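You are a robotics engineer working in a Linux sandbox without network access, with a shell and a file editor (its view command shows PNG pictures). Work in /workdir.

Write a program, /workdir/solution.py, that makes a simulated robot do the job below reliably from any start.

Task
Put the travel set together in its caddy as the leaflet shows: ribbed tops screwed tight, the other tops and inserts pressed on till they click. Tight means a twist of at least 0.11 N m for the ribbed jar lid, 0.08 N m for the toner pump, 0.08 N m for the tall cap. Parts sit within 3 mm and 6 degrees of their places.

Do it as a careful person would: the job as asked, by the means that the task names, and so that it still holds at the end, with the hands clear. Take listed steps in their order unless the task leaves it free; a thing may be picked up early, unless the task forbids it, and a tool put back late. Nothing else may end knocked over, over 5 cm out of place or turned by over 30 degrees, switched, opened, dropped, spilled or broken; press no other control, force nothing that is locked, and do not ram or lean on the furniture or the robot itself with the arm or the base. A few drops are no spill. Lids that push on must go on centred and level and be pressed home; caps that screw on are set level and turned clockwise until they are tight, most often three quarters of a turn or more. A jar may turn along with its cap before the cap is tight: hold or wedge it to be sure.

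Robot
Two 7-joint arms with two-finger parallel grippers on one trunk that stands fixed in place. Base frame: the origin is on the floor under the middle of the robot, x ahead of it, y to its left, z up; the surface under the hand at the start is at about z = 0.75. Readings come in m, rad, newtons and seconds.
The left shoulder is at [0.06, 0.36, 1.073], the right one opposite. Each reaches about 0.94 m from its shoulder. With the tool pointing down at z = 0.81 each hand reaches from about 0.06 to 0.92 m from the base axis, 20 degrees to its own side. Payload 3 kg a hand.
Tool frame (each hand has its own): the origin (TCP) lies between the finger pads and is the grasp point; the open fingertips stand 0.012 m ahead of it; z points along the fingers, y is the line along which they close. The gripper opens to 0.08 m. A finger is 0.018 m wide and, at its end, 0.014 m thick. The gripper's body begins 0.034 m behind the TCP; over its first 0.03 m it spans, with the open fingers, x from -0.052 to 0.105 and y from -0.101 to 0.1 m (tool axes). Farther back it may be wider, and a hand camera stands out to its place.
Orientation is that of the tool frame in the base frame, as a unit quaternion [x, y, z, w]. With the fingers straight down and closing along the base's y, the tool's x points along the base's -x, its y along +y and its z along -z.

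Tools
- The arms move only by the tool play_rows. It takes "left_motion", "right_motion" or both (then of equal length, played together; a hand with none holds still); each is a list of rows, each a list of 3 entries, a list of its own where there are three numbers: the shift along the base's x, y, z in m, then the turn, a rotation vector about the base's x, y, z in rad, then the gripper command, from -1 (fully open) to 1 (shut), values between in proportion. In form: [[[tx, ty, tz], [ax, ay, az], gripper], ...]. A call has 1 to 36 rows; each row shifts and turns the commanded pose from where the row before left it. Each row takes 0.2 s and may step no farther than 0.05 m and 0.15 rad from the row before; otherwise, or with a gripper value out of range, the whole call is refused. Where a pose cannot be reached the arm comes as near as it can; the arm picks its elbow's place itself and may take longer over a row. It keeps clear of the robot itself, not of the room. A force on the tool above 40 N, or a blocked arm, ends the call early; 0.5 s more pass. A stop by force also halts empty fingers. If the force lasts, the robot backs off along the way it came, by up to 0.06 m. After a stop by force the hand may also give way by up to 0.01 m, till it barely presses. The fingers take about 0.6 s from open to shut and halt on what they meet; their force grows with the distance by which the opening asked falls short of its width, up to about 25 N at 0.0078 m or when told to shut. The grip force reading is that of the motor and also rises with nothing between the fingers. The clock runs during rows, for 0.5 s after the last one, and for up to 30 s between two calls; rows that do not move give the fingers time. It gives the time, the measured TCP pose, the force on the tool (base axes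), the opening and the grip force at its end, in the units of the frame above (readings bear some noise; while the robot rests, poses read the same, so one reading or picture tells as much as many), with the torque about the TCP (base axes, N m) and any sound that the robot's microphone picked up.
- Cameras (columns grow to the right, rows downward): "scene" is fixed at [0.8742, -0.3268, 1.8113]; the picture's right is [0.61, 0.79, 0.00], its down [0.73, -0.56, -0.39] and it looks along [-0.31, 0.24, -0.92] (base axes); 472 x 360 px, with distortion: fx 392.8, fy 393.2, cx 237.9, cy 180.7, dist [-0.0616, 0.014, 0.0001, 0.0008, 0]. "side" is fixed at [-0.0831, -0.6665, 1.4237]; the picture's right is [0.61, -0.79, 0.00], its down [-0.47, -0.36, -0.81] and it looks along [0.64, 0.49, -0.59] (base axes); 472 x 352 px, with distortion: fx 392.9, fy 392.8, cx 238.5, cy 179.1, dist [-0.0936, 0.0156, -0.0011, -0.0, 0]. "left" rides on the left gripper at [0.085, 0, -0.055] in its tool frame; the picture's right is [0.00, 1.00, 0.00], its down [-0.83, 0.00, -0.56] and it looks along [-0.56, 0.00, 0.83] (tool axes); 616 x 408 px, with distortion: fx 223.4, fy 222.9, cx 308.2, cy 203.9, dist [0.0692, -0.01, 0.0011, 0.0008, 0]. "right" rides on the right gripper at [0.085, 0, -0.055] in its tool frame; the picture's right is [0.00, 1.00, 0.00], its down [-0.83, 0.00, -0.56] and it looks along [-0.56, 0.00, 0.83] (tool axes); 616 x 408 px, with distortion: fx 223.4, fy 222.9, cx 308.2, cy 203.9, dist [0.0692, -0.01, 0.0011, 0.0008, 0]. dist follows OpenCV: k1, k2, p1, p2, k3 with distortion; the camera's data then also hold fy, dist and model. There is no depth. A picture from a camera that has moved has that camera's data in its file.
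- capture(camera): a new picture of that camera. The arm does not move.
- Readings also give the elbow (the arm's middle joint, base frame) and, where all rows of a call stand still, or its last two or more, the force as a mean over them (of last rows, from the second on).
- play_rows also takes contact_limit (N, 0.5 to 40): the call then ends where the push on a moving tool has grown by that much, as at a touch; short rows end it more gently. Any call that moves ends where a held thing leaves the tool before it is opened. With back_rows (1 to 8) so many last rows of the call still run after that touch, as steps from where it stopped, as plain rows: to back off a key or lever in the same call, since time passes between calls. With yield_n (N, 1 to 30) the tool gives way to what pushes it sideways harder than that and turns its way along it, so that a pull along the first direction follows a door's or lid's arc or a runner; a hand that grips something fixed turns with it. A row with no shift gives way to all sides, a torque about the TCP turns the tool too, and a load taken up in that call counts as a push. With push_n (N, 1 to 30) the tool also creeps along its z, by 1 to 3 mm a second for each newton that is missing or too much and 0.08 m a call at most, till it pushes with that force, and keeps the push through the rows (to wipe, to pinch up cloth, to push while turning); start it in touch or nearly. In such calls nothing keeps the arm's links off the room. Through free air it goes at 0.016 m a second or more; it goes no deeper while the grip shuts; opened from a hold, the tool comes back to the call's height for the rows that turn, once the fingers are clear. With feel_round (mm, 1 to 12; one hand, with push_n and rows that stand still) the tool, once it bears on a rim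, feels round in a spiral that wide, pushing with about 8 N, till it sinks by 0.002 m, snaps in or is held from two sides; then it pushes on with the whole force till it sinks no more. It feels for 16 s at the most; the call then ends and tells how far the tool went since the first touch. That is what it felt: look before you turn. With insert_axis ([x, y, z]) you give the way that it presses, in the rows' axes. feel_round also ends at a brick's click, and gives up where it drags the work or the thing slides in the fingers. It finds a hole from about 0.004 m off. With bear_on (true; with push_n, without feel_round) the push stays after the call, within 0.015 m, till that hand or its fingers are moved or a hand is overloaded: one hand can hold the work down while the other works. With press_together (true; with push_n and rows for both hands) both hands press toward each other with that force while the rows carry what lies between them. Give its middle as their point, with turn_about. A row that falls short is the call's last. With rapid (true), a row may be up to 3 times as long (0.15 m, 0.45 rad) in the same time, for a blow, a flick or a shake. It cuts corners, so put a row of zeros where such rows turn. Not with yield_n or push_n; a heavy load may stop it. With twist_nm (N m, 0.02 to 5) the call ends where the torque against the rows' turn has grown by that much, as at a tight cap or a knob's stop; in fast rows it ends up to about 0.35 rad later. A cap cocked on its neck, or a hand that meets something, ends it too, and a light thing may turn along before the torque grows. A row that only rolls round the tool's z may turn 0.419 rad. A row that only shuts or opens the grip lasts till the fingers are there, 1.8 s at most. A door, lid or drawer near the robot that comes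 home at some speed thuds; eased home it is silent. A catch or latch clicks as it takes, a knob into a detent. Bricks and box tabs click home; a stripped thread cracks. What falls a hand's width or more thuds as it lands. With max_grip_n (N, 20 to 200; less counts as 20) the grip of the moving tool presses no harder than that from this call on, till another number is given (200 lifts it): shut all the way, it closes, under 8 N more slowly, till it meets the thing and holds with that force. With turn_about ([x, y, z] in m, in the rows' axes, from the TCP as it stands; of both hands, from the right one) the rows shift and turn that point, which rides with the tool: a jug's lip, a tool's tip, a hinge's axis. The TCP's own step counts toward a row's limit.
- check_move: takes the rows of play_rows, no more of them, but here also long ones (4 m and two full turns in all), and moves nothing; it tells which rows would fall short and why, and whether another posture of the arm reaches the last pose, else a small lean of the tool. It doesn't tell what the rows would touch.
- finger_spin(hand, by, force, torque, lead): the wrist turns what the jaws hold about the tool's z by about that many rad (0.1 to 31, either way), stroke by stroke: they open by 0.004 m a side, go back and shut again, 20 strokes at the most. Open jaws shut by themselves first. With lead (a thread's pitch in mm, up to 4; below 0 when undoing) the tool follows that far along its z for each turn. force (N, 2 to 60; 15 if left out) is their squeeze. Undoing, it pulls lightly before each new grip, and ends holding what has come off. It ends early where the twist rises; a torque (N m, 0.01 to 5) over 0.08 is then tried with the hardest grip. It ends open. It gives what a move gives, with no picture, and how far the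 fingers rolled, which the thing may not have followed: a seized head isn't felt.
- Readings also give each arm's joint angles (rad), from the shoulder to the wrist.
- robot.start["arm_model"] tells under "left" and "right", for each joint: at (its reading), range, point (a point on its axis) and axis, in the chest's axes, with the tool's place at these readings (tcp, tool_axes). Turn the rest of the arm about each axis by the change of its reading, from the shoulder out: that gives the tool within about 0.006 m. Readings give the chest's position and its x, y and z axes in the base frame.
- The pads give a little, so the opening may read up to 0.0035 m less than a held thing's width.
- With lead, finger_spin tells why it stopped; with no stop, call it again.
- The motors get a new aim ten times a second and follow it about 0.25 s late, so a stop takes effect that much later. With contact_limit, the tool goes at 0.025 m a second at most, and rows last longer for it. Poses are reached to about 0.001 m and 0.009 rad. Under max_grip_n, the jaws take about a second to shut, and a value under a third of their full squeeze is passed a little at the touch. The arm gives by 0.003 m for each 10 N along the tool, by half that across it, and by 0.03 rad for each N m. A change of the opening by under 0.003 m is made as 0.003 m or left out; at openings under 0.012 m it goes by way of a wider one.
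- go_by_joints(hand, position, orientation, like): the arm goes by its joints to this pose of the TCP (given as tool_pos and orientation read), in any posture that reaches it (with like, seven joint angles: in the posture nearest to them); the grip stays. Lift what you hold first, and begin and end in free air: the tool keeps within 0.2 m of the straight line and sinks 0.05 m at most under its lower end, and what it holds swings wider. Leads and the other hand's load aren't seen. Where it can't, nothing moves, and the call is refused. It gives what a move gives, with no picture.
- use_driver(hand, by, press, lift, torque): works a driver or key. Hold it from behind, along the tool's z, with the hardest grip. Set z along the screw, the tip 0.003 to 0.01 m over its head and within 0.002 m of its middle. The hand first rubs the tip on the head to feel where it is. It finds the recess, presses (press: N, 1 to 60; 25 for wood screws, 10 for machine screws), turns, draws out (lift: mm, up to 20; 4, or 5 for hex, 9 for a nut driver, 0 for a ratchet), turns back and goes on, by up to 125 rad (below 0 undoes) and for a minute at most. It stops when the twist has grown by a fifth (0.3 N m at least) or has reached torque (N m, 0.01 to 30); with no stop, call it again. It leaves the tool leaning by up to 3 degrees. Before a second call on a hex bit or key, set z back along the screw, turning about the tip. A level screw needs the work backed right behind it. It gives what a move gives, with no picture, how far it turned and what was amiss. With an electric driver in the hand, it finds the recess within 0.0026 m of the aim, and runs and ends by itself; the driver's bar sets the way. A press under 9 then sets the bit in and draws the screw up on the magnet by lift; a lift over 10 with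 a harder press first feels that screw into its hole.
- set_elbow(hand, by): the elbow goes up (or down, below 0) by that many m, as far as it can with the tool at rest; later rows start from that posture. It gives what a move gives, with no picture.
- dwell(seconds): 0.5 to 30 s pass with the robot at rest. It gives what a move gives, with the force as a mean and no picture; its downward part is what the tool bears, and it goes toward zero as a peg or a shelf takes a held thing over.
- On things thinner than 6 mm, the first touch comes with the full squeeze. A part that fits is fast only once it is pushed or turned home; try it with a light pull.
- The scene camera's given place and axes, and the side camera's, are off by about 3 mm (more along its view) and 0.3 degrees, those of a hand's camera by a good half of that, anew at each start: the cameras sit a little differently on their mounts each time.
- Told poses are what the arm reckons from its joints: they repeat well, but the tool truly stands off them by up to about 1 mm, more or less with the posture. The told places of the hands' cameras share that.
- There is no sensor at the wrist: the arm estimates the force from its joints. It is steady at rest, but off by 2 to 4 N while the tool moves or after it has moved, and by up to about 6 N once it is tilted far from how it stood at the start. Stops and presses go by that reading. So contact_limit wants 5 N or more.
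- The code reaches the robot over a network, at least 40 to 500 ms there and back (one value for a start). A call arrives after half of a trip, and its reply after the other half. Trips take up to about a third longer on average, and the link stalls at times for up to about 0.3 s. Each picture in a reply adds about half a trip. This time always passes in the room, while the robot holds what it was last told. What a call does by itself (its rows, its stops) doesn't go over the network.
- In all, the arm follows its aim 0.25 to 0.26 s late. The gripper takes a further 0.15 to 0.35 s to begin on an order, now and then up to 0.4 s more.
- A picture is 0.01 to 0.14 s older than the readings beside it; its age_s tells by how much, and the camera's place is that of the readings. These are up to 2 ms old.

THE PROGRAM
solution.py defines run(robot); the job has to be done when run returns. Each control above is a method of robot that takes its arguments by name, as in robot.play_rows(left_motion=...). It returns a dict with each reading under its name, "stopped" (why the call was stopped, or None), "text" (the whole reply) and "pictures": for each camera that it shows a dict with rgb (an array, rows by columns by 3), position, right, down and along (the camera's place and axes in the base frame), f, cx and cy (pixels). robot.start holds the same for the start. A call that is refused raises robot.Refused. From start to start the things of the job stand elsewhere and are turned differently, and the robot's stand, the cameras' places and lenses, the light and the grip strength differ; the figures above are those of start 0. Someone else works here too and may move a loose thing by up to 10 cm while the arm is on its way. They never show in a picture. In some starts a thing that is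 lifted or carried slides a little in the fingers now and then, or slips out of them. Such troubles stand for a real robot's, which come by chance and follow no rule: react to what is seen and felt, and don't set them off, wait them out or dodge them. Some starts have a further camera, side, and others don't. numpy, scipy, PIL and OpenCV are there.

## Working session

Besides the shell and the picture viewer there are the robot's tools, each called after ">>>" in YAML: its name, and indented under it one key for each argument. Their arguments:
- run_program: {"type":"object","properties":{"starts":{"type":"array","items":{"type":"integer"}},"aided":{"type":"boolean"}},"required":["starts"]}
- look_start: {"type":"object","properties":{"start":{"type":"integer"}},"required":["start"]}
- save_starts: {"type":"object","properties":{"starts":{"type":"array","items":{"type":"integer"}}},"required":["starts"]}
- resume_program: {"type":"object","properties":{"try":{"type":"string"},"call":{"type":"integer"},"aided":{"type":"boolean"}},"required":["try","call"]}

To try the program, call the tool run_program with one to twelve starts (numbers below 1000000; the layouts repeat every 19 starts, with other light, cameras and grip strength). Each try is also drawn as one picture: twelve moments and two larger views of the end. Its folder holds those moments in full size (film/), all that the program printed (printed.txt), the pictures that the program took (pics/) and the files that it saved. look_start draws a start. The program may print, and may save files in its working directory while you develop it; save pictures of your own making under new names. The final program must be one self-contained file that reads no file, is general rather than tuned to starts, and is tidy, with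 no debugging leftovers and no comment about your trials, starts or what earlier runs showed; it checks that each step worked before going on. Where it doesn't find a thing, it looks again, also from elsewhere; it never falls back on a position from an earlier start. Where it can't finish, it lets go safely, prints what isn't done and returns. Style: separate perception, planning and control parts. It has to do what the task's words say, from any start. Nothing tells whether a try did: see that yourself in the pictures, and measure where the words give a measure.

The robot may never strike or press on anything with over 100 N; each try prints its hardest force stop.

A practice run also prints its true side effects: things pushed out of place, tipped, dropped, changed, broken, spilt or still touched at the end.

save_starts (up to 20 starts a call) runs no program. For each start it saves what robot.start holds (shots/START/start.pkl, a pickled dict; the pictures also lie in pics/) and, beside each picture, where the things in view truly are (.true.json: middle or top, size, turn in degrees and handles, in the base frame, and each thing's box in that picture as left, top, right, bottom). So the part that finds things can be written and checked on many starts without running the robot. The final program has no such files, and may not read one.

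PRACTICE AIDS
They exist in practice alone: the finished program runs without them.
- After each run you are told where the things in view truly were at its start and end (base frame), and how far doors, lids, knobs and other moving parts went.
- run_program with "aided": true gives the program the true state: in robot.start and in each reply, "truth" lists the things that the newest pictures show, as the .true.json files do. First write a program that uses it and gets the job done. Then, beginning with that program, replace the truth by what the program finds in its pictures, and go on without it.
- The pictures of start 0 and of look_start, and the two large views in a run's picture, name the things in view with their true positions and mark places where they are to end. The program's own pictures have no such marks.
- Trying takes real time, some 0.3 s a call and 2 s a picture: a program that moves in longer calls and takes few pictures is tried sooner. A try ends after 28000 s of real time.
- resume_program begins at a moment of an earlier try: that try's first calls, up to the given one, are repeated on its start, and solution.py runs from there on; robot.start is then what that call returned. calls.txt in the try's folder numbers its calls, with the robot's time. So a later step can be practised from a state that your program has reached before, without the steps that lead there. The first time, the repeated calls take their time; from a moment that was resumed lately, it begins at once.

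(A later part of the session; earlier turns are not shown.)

```bash
cd /workdir; ls; wc -l src/*.py
```

```text
b2.tmpl
base.py
calib1.py
data.py
det_all.sh
dev.py
e1.py
e10.py
e11.py
e2.py
e3.py
e4.py
e5.py
e6.py
e7.py
e8.py
e9.py
good.py
lib.py
lib_truth.py
mk.sh
pics
plan_all.sh
runs
shape_fit.py
shots
solution.py
src
start0
t.py
t_bare.py
t_col0.py
t_col1.py
t_colfit.py
t_colplot.py
t_det.py
t_diag.py
t_map.py
t_over.py
t_pad.py
t_plan.py
t_shape.py
t_show.py
t_val.py
tmp
up.py
xp.py
  122 src/a_geometry.py
  185 src/b1_shapes.py
   71 src/b2_parts.py
   11 src/b3_gripper.py
   27 src/b4_colours.py
   59 src/b5_job.py
   93 src/c1_camera.py
  122 src/c2_fit.py
  180 src/c3_search.py
  119 src/c4_find.py
   89 src/c5_scene.py
  107 src/d1_kinematics.py
  375 src/d2_planner.py
 1560 total
```

```bash
cd /workdir; cat src/a_geometry.py src/b1_shapes.py
```

```text
"""Puts the travel set together in its caddy.

The file has five parts: geometry, the models of the parts, perception, planning and control.
Poses are 4 x 4 matrices in the base frame. A part's origin is the middle of its foot and its z axis points to its top.
"""
import copy
import itertools
from dataclasses import dataclass, field
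from functools import cache, cached_property

import cv2
import numpy as np
from scipy.spatial import cKDTree
from scipy.spatial.transform import Rotation

cv2.setNumThreads(1)

# ======================================================================================================================
# Geometry
# ======================================================================================================================

MM = 1e-3
DEG = np.pi / 180
UP = np.array([0.0, 0.0, 1.0])
HANDS = ("left", "right")


def unit(v):
    v = np.asarray(v, float)
    return v / np.maximum(np.linalg.norm(v, axis=-1, keepdims=True), 1e-12)


def turn(rotvec):
    return Rotation.from_rotvec(rotvec).as_matrix()


def rotvec_of(R):
    return Rotation.from_matrix(R).as_rotvec()


def pose(R=None, p=(0, 0, 0)):
    T = np.eye(4)
    if R is not None:
        T[:3, :3] = R
    T[:3, 3] = p
    return T


def inverse(T):
    return pose(T[:3, :3].T, -T[:3, :3].T @ T[:3, 3])


def apply(T, points):
    return np.asarray(points, float) @ T[:3, :3].T + T[:3, 3]


def shifted(T, by):
    return pose(T[:3, :3], T[:3, 3] + by)


def raised(T, by):
    return shifted(T, by * UP)


def backed_off(T, by):
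    return shifted(T, -by * T[:3, 2])


def spun(T, count):
    """The pose turned about its own z axis in so many even steps."""
    return np.array([T @ pose(turn(angle * UP)) for angle in np.arange(count) * 2 * np.pi / count])


def turned_about(T, rotvec, pivot):
    R = turn(rotvec)
    return pose(R @ T[:3, :3], R @ (T[:3, 3] - pivot) + pivot)


def swing(a, b):
    """The smallest rotation vector that takes direction a to direction b."""
    axis = np.cross(a, b)
    if np.linalg.norm(axis) < 1e-9 and np.dot(a, b) < 0:
        return np.pi * unit(np.cross(a, [0.3, 0.5, 0.8]))
    return unit(axis) * np.arctan2(np.linalg.norm(axis), np.dot(a, b))


def angle_between(a, b):
    return float(np.arccos(np.clip(np.dot(unit(a), unit(b)), -1, 1)))


def turn_between(A, B):
    return float(np.linalg.norm(rotvec_of(B[:3, :3] @ A[:3, :3].T)))


def heading(v):
    return float(np.arctan2(v[1], v[0]))


def level(angle):
    return np.array([np.cos(angle), np.sin(angle), 0.0])


def wrapped(angle, period=2 * np.pi):
    return (angle + period / 2) % period - period / 2


def pointing_down(yaw=0.0, lean=0.0):
    """Tool axes with the fingers down. At yaw 0 the camera looks away from the robot; lean lowers its gaze."""
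    return turn(yaw * UP) @ turn([0, lean, 0]) @ np.diag([-1.0, 1.0, -1.0])


def blend(A, B, t):
    """The pose a fraction t of the way from A to B."""
    return pose(turn(t * rotvec_of(B[:3, :3] @ A[:3, :3].T)) @ A[:3, :3], A[:3, 3] + t * (B[:3, 3] - A[:3, 3]))


def box_distance(points, low, high):
    """Signed distance of points to an axis-parallel box."""
    d = np.maximum(low - points, points - high)
    return np.linalg.norm(np.maximum(d, 0), axis=-1) + np.minimum(d.max(-1), 0)


# ======================================================================================================================
# Models of the parts
# ======================================================================================================================


class Lathe:
    """A profile of (radius, height) in mm, swept round the z axis, or round a rectangular core for a square body.

    The profile runs from the underside up the outside to the top. A hollow lathe only lends its rims as edges.
    """

    CELL = 0.25 * MM
    BORDER = 6 * MM

    def __init__(self, profile, core=(0, 0), centre=(0, 0), hollow=False):
        self.profile = np.array(profile, float) * MM
        self.core, self.centre, self.hollow = np.array(core) * MM, np.array(centre) * MM, hollow
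        steps = np.diff(self.profile, axis=0)
        self.lengths = np.linalg.norm(steps, axis=1)
        self.normals = unit(np.c_[steps[:, 1], -steps[:, 0]])
        self.radius = self.profile[:, 0].max()
        self._field = None

    def perimeter(self, radius, spacing):
        """Points on the core and outward directions, about evenly spaced round a section of that radius."""
        count = max(3, int(round(np.pi / 2 * radius / spacing)))
        bases, ways = [], []
        for quarter in range(4):
            angles = (quarter + (np.arange(count) + 0.5) / count) * np.pi / 2
            arc = np.c_[np.cos(angles), np.sin(angles)]
            corner, following = self.core * np.sign(arc[0]), self.core * np.sign([-arc[0, 1], arc[0, 0]])
            flat = int(round(np.linalg.norm(following - corner) / spacing))
            bases += [np.tile(corner, (count, 1)), corner + np.outer((np.arange(flat) + 0.5) / max(flat, 1), following - corner)]
            ways += [arc, np.tile(level((quarter + 1) * np.pi / 2)[:2], (flat, 1))]
        return np.vstack(bases) + self.centre, np.vstack(ways)

    def distance(self, points):
        """Signed distance of points to the solid."""
        low = self.profile[:, 1].min() - self.BORDER
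        if self._field is None:
            r, z = np.meshgrid(np.arange(0, self.radius + self.BORDER, self.CELL),
                               np.arange(low, self.profile[:, 1].max() + self.BORDER, self.CELL), indexing="ij")
            outline = (np.vstack([self.profile, self.profile[::-1] * [-1, 1]]) / MM).astype(np.float32)
            inside = [cv2.pointPolygonTest(outline, (a, b), True) for a, b in zip(r.ravel() / MM, z.ravel() / MM)]
            self._field = -MM * np.array(inside, np.float32).reshape(r.shape)
        x = np.maximum(np.abs(points[..., 0] - self.centre[0]) - self.core[0], 0)
        y = np.maximum(np.abs(points[..., 1] - self.centre[1]) - self.core[1], 0)
        i, j = np.sqrt(x * x + y * y) / self.CELL, (points[..., 2] - low) / self.CELL
        ci, cj = np.minimum(i, self._field.shape[0] - 1), np.clip(j, 0, self._field.shape[1] - 1)
        return self._field[(ci + 0.5).astype(int), (cj + 0.5).astype(int)] + np.hypot(i - ci, j - cj) * self.CELL

    def surface(self, spacing):
        """Points on the surface, their normals and the area that each stands for."""
        points, normals, areas = [], [], []
        for a, b, normal, length in zip(self.profile[:-1], self.profile[1:], self.normals, self.lengths):
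            rows = max(1, int(round(length / spacing)))
            for r, z in a + np.outer((np.arange(rows) + 0.5) / rows, b - a):
                bases, ways = self.perimeter(r, spacing)
                points.append(np.c_[bases + r * ways, np.full(len(ways), z)])
                normals.append(np.c_[normal[0] * ways, np.full(len(ways), normal[1])])
                areas.append(np.full(len(ways), (2 * np.pi * r + 4 * self.core.sum()) * length / rows / len(ways)))
        if self.core.all():
            counts = np.ceil(2 * self.core / spacing).astype(int)
            face = (np.array(list(np.ndindex(*counts))) + 0.5) / counts * 2 * self.core - self.core
            for (_, z), way in ((self.profile[0], -UP), (self.profile[-1], UP)):
                points.append(np.c_[face, np.full(len(face), z)])
                normals.append(np.tile(way, (len(face), 1)))
                areas.append(np.full(len(face), 4 * self.core.prod() / len(face)))
        return np.vstack(points), np.vstack(normals), np.concatenate(areas)

    def filled(self):
        """The lathe with its bores closed."""
        heights = self.profile[:, 1]
        first, last = np.flatnonzero(heights == heights.min())[-1], heights.argmax()
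        wall = [point for point in self.profile[first:last + 1] if point[0] > 0]
        return Lathe(np.array([(0, heights.min()), *wall, (0, heights.max())]) / MM, self.core / MM)

    def lifted(self, by):
        return Lathe((self.profile + [0, by]) / MM, self.core / MM, self.centre / MM, self.hollow)

    def rims(self, spacing):
        """For the points round each corner of the profile: place, tangent, normals of both faces, convex, sharp."""
        rows = []
        for (r, z), before, after in zip(self.profile[1:-1], self.normals[:-1], self.normals[1:]):
            bases, ways = self.perimeter(r, spacing)
            ones = np.ones(len(ways))
            sharp = before @ after < 0.6 or (min(abs(before[1]), abs(after[1])) < 0.2 and before @ after < 0.8)
            rows.append(np.c_[bases + r * ways, z * ones, -ways[:, 1], ways[:, 0], 0 * ones,
                              before[0] * ways, before[1] * ones, after[0] * ways, after[1] * ones,
                              (before[0] * after[1] > before[1] * after[0]) * ones, sharp * ones])
        return np.vstack(rows)

    def limbs(self, eye, spacing):
        """Place, tangent and normal of points where the sight from the eye grazes the outer wall."""
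        rows = []
        for a, b, (out, up), length in zip(self.profile[:-1], self.profile[1:], self.normals, self.lengths):
            if out < 0.1 or self.hollow:
                continue
            count = max(1, int(round(length / spacing)))
            line = a + np.outer((np.arange(count) + 0.5) / count, b - a)
            for side in (-1, 1):
                base, way = self.centre, None
                for _ in range(3 if self.core.any() else 1):
                    sight = eye[:2] - base
                    cosine = (out * a[0] - up * (eye[2] - a[1])) / (out * np.hypot(*sight) + 1e-9)
                    way = level(heading(sight) + side * np.arccos(cosine))[:2] if abs(cosine) < 1 else None
                    if way is None:
                        break
                    base = self.centre + self.core * np.sign(way)
                if way is not None:
                    rows.append(np.c_[base + line[:, :1] * way, line[:, 1],
                                      np.tile([*(-up * way), out, *(out * way), up], (count, 1))])
        return rows


class Shape:
    """A body made of lathes. Its paint lists materials, each with the height in mm up to which it reaches."""

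    def __init__(self, *lathes, paint, spacing=2.5 * MM):
        self.lathes, self.paint, self.spacing = lathes, paint, spacing
        self.solids = [lathe for lathe in lathes if not lathe.hollow]
        self.height = max(lathe.profile[:, 1].max() for lathe in self.solids)
        self.half_width = max(lathe.radius + lathe.core.max() for lathe in self.solids)
        self.radius = max(lathe.radius + np.linalg.norm(lathe.core) for lathe in self.solids)
        self.square = self.solids[0].core.any()
        self.middle = np.array([0, 0, self.height / 2])
        self.reach = np.hypot(self.radius, self.height / 2)
        self.rims = np.vstack([lathe.rims(spacing) for lathe in lathes])
        self.points, self.normals, self.areas, self.coats = self.skin(1.6 * spacing)
        self.heart = self.areas @ self.points / self.areas.sum()
        self.cloud = np.vstack([self.rims[self.rims[:, 12] > 0, :3], self.points])

    def skin(self, spacing):
        """Points on the outside, with their normals, the areas that they stand for and their places in the paint."""
        filled = [lathe.filled() for lathe in self.solids]
        points, normals, areas = map(np.concatenate, zip(*(lathe.surface(spacing) for lathe in filled)))
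        outer = np.min([lathe.distance(points + 0.8 * MM * normals) for lathe in filled], axis=0) > 0.3 * MM
        coats = np.searchsorted([top for _, top in self.paint[:-1]], points[outer, 2] / MM)
        return points[outer], normals[outer], areas[outer], coats

    @cached_property
    def sparse_skin(self):
        return self.skin(np.sqrt(self.areas.sum() / (150 if self.reach < 0.1 else 500)))

    @cached_property
    def sparse_cloud(self):
        """Points on the outside, close enough together for no finger to fit between them."""
        cell = 4 * MM if self.reach < 0.1 else 9 * MM
        return self.cloud[np.unique(np.round(self.cloud / cell), axis=0, return_index=True)[1]]

    def width(self, height, within):
        """The greatest width near a height."""
        return 2 * self.cloud[np.abs(self.cloud[:, 2] - height) < within, 1].max(initial=0)

    def distance(self, points):
        return np.min([lathe.distance(points) for lathe in self.solids], axis=0)

    def hides(self, points, eye, margin=-0.2 * MM, step=1.0 * MM, skip=0.8 * MM):
        """Which points the body hides from the eye (all in its own frame)."""
        ways = unit(eye - points)
        along = ((self.middle - points) * ways).sum(1)
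        spare = (self.reach + 2 * MM) ** 2 - ((self.middle - points) ** 2).sum(1) + along ** 2
        half = np.sqrt(np.maximum(spare, 0))
        near = np.flatnonzero((spare > 0) & (along + half > skip))
        hidden = np.zeros(len(points), bool)
        if len(near):
            first = np.maximum(along - half, skip)[near, None]
            fractions = np.linspace(0, 1, int(np.clip(1.5 * self.reach / step, 8, 40))) ** 1.5
            reach = first + ((along + half)[near, None] - first) * fractions
            hidden[near] = (self.distance(points[near, None] + reach[..., None] * ways[near, None]) < margin).any(1)
        return hidden

    def edges(self, eye):
        """The edges seen from the eye: places, tangents, outward normals, and which are outlines, not creases."""
        place, tangent, before, after = (self.rims[:, i:i + 3] for i in (0, 3, 6, 9))
        sight = eye - place
        faces_before, faces_after = (before * sight).sum(1) > 0, (after * sight).sum(1) > 0
        outline = (faces_before != faces_after) & (self.rims[:, 12] > 0)
        crease = (self.rims[:, 13] > 0) & (self.rims[:, 12] > 0) & faces_before & faces_after
        keep = outline | crease
        rows = np.vstack([np.c_[place, tangent, unit(before + after)][keep]]
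                         + [limb for lathe in self.lathes for limb in lathe.limbs(eye, self.spacing)])
        is_outline = np.r_[outline[keep], np.ones(len(rows) - keep.sum(), bool)]
        seen = ~self.hides(rows[:, :3], eye)
        return rows[seen, :3], rows[seen, 3:6], rows[seen, 6:], is_outline[seen]
```

```bash
cd /workdir; cat src/b2_parts.py src/b3_gripper.py src/b5_job.py
```

```text
def cap(radius, height, bore, depth, bevel, dome=0.0):
    """A cap that is open below, with a bevelled and perhaps domed top."""
    crown = [(0.5 * radius, height - 0.25 * dome)] if dome else []
    return Lathe([(0, depth), (bore, depth), (bore, 0), (radius, 0), (radius, height - dome - bevel),
                  (radius - bevel, height - dome), *crown, (0, height)])


def body(half, corner, height, foot, shoulder):
    """A square body with rounded corners and a bevelled foot and shoulder; without a corner, a round one."""
    corner = corner or half
    return Lathe([(0, 0), (corner - foot, 0), (corner, foot), (corner, height - shoulder), (corner - shoulder, height),
                  (0, height)], core=(half - corner, half - corner))


def tube(foot, top, radius, bore, floor):
    return Lathe([(0, foot), (radius, foot), (radius, top), (bore, top), (bore, floor), (0, floor)])


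def steps(*sections):
    """Cylinders on top of each other, each given by its radius and the height of its top."""
    feet = [0] + [top for _, top in sections]
    return Lathe([(0, 0), *((r, z) for (r, top), foot in zip(sections, feet) for z in (foot, top)), (0, feet[-1])])


def well(name, radius, flat=0):
    return Lathe([(radius + 3, 22.4), (radius, 22.4), (radius, 6)], (flat, flat), WELLS[name], hollow=True)


def painted(material, *lathes, **more):
    return Shape(*lathes, paint=[(material, None)], **more)


TABLE = 0.75
MAT = 0.756
WELL_FLOOR = 6 * MM
WELLS = {"toner bottle": (-68, 34), "roller bottle": (0, 34), "talc shaker": (68, 34),
         "square jar": (-68, -34), "lip balm": (0, -34), "brush handle": (68, -34)}

SHAPES = {
    "caddy": painted("cream", Lathe([(0, 0), (3.5, 0), (3.6, 21.8), (0, 22.4)], core=(101, 64)),
                     well("toner bottle", 9.1, 9.5), well("roller bottle", 18.3), well("talc shaker", 19.7),
                     well("square jar", 11.8, 12.9), well("lip balm", 10.7), well("brush handle", 12.7), spacing=4 * MM),
    "leaflet": painted("paper", Lathe([(0, 0), (1, 0), (1, 298), (0, 298)], core=(0.01, 208)), spacing=10 * MM),
    "basket": Shape(Lathe([(0, 0), (29, 0), (40, 62.2), (0, 64)], core=(125, 91.9)), paint=[("wicker", 60), ("wares", None)],
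                    spacing=10 * MM),
    "mat": painted("mat", Lathe([(0, 0), (1, 0), (1, 6), (0, 6)], core=(118.2, 133.3)), spacing=8 * MM),
    "pump stand": painted("mat", tube(0, 61, 13.3, 5.8, 5)),
    "square jar": painted("maroon", body(23.6, 10.9, 31.9, 0.9, 0.5), tube(28, 40.7, 19.5, 16.9, 33)),
    "toner bottle": painted("teal", body(17.4, 7.1, 71.5, 0.8, 0.3), tube(70, 83.6, 9.1, 7.2, 75)),
    "jar lid": painted("pink", cap(23.8, 23, 21, 20, 0.3, 0.3)),
    "talc shaker": painted("navy", body(18.9, 0, 55.4, 0.6, 2.6), tube(54, 65.2, 15.3, 13.5, 59)),
    "roller bottle": painted("orange", body(17.2, 0, 55.4, 0.9, 0.3), tube(52, 64.6, 13.1, 11.1, 57)),
    "tall cap": painted("peach", cap(17.2, 37, 15, 33, 1.9, 1.1)),
    "talc cap": painted("sky", cap(18.7, 21.3, 16.3, 19, 0.8, 1)),
    "cream refill": Shape(body(16.4, 0, 46.8, 1.6, 0.3), paint=[("white", 46), ("pink", None)]),
    "brush handle": painted("green", body(11.8, 0, 45.5, 0.5, 0.8), tube(43, 53.8, 2.5, 0.1, 50)),
    "brush head": Shape(steps((15.9, 8.5), (13.6, 12.5), (12.1, 24.1)), paint=[("green", 14), ("bristle", None)]),
    "lip balm": Shape(body(9.7, 0, 32.2, 0.9, 0.8), steps((8.1, 43.9), (6.7, 49)), paint=[("yellow", 46), ("wax", None)]),
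    "toner pump": painted("white", steps((1.8, 44.7), (4.3, 57.9), (13.6, 74.1), (10.8, 79.6), (2.2, 89))),
    "sifter": painted("cream", steps((12.8, 5.3), (15.9, 14.7))),
    "balm cap": painted("yellow", cap(10.2, 23, 8.8, 20, 0.6), spacing=2 * MM),
    "pump button": painted("teal", cap(8.8, 14.5, 2.7, 9, 0.6, 0.6), spacing=2 * MM),
    "roller ball": painted("white", Lathe([(10 * np.sin(a).round(6), 10 - 10 * np.cos(a)) for a in np.linspace(0, np.pi, 15)]),
                           spacing=2 * MM),
    "ball holder": painted("grey", steps((10.3, 10)), tube(7.3, 19.7, 12.9, 10.5, 12), spacing=2 * MM),
    "wide cover": Shape(cap(15.8, 25.2, 14.6, 20, 0.4), paint=[("haze", 22), ("frost", None)]),
    "narrow cover": Shape(cap(13, 24.7, 12.1, 22, 0.4), paint=[("haze", 24), ("frost", None)]),
}
SHAPES["left mat"] = SHAPES["right mat"] = SHAPES["mat"]


def gripper_boxes(opening):
    """Lower and upper corners of boxes that make up a gripper, in its tool frame; the two fingertips come first."""
    half = opening / MM / 2
    finger = [(-9, half, -7, 9, half + 14, 12), (-10, half + 7, -20, 10, half + 22, -7), (-11, half + 3, -34, 11, half + 27, -20)]
    boxes = [box for x0, y0, z0, x1, y1, z1 in finger for box in ((x0, y0, z0, x1, y1, z1), (x0, -y1, z0, x1, -y0, z1))]
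    boxes += [(-21, -101, -105, 21, 101, -34), (-32, -32, -107, 32, 32, -60), (-52, -17, -80, -21, 17, -43),
              (75, -16, -82, 110, 16, -48), (30, -16, -100, 100, 16, -72), (-44, -44, -160, 44, 44, -107),
              (-28, -90, -150, 28, 0, -110)]
    return np.array(boxes, float).reshape(-1, 2, 3) * MM


@dataclass
class Step:
    """Where a part goes and how it is handled. Lengths are given in mm and kept in m."""

    onto: str  # what it goes into or onto
    fit: str  # "loose", "click" or "screw"
    seat: float  # the height of its foot above the foot of that
    travel: float  # how far above its seat it is let go, or meets its catch or its thread
    width: float  # its width where it is held
    hold: float  # the height of the TCP above its foot when it is held from above
    turns: float = 0.0  # the length of its thread

    def __post_init__(self):
        self.seat, self.travel, self.width, self.hold = np.array([self.seat, self.travel, self.width, self.hold]) * MM


# In the order of the leaflet.
STEPS = {
    "brush handle": Step("caddy", "loose", 6, 0, 23.6, 38),
    "lip balm": Step("caddy", "loose", 6, 0, 19.4, 32),
    "square jar": Step("caddy", "loose", 6, 0, 47.2, 33),
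    "brush head": Step("brush handle", "click", 45.5, 2, 31.8, 15),
    "cream refill": Step("square jar", "loose", 3.5, 4, 32.8, 48),
    "wide cover": Step("brush head", "click", 9, 2, 31.6, 20),
    "balm cap": Step("lip balm", "click", 32.2, 2, 20.4, 19),
    "jar lid": Step("square jar", "screw", 32.3, 3.4, 47.6, 19, 1.25),
    "talc shaker": Step("caddy", "loose", 6, 0, 37.8, 45),
    "roller bottle": Step("caddy", "loose", 6, 0, 34.4, 45),
    "toner bottle": Step("caddy", "loose", 6, 0, 34.8, 60),
    "sifter": Step("talc shaker", "click", 60, 2, 31.8, 20),
    "ball holder": Step("roller bottle", "click", 57, 2, 25.8, 22),
    "toner pump": Step("toner bottle", "screw", 14, 4.5, 27.2, 75, 1.5),
    "talc cap": Step("talc shaker", "click", 58, 2, 37.4, 18),
    "roller ball": Step("ball holder", "loose", 10, 5, 20, 19),
    "pump button": Step("toner pump", "click", 80, 2, 17.6, 16),
    "tall cap": Step("roller bottle", "screw", 56, 3.5, 34.4, 29, 1.25),
    "narrow cover": Step("toner pump", "click", 74.5, 1.5, 26, 20),
}


def carriers(name):
    """The part and those that carry it, down to the one that stands in the caddy."""
    onto = STEPS[name].onto
    return [name] + ([] if onto == "caddy" else carriers(onto))


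@cache
def stacked(names):
    """One shape for parts that have been put together; the first of them stands in the caddy."""
    lifts = [sum(STEPS[part].seat for part in carriers(name)[:-1]) for name in names]
    return Shape(*(lathe.lifted(lift) for name, lift in zip(names, lifts) for lathe in SHAPES[name].lathes),
                 paint=SHAPES[names[0]].paint)


FIXTURES = ("left mat", "right mat", "leaflet", "basket", "caddy", "pump stand")
```

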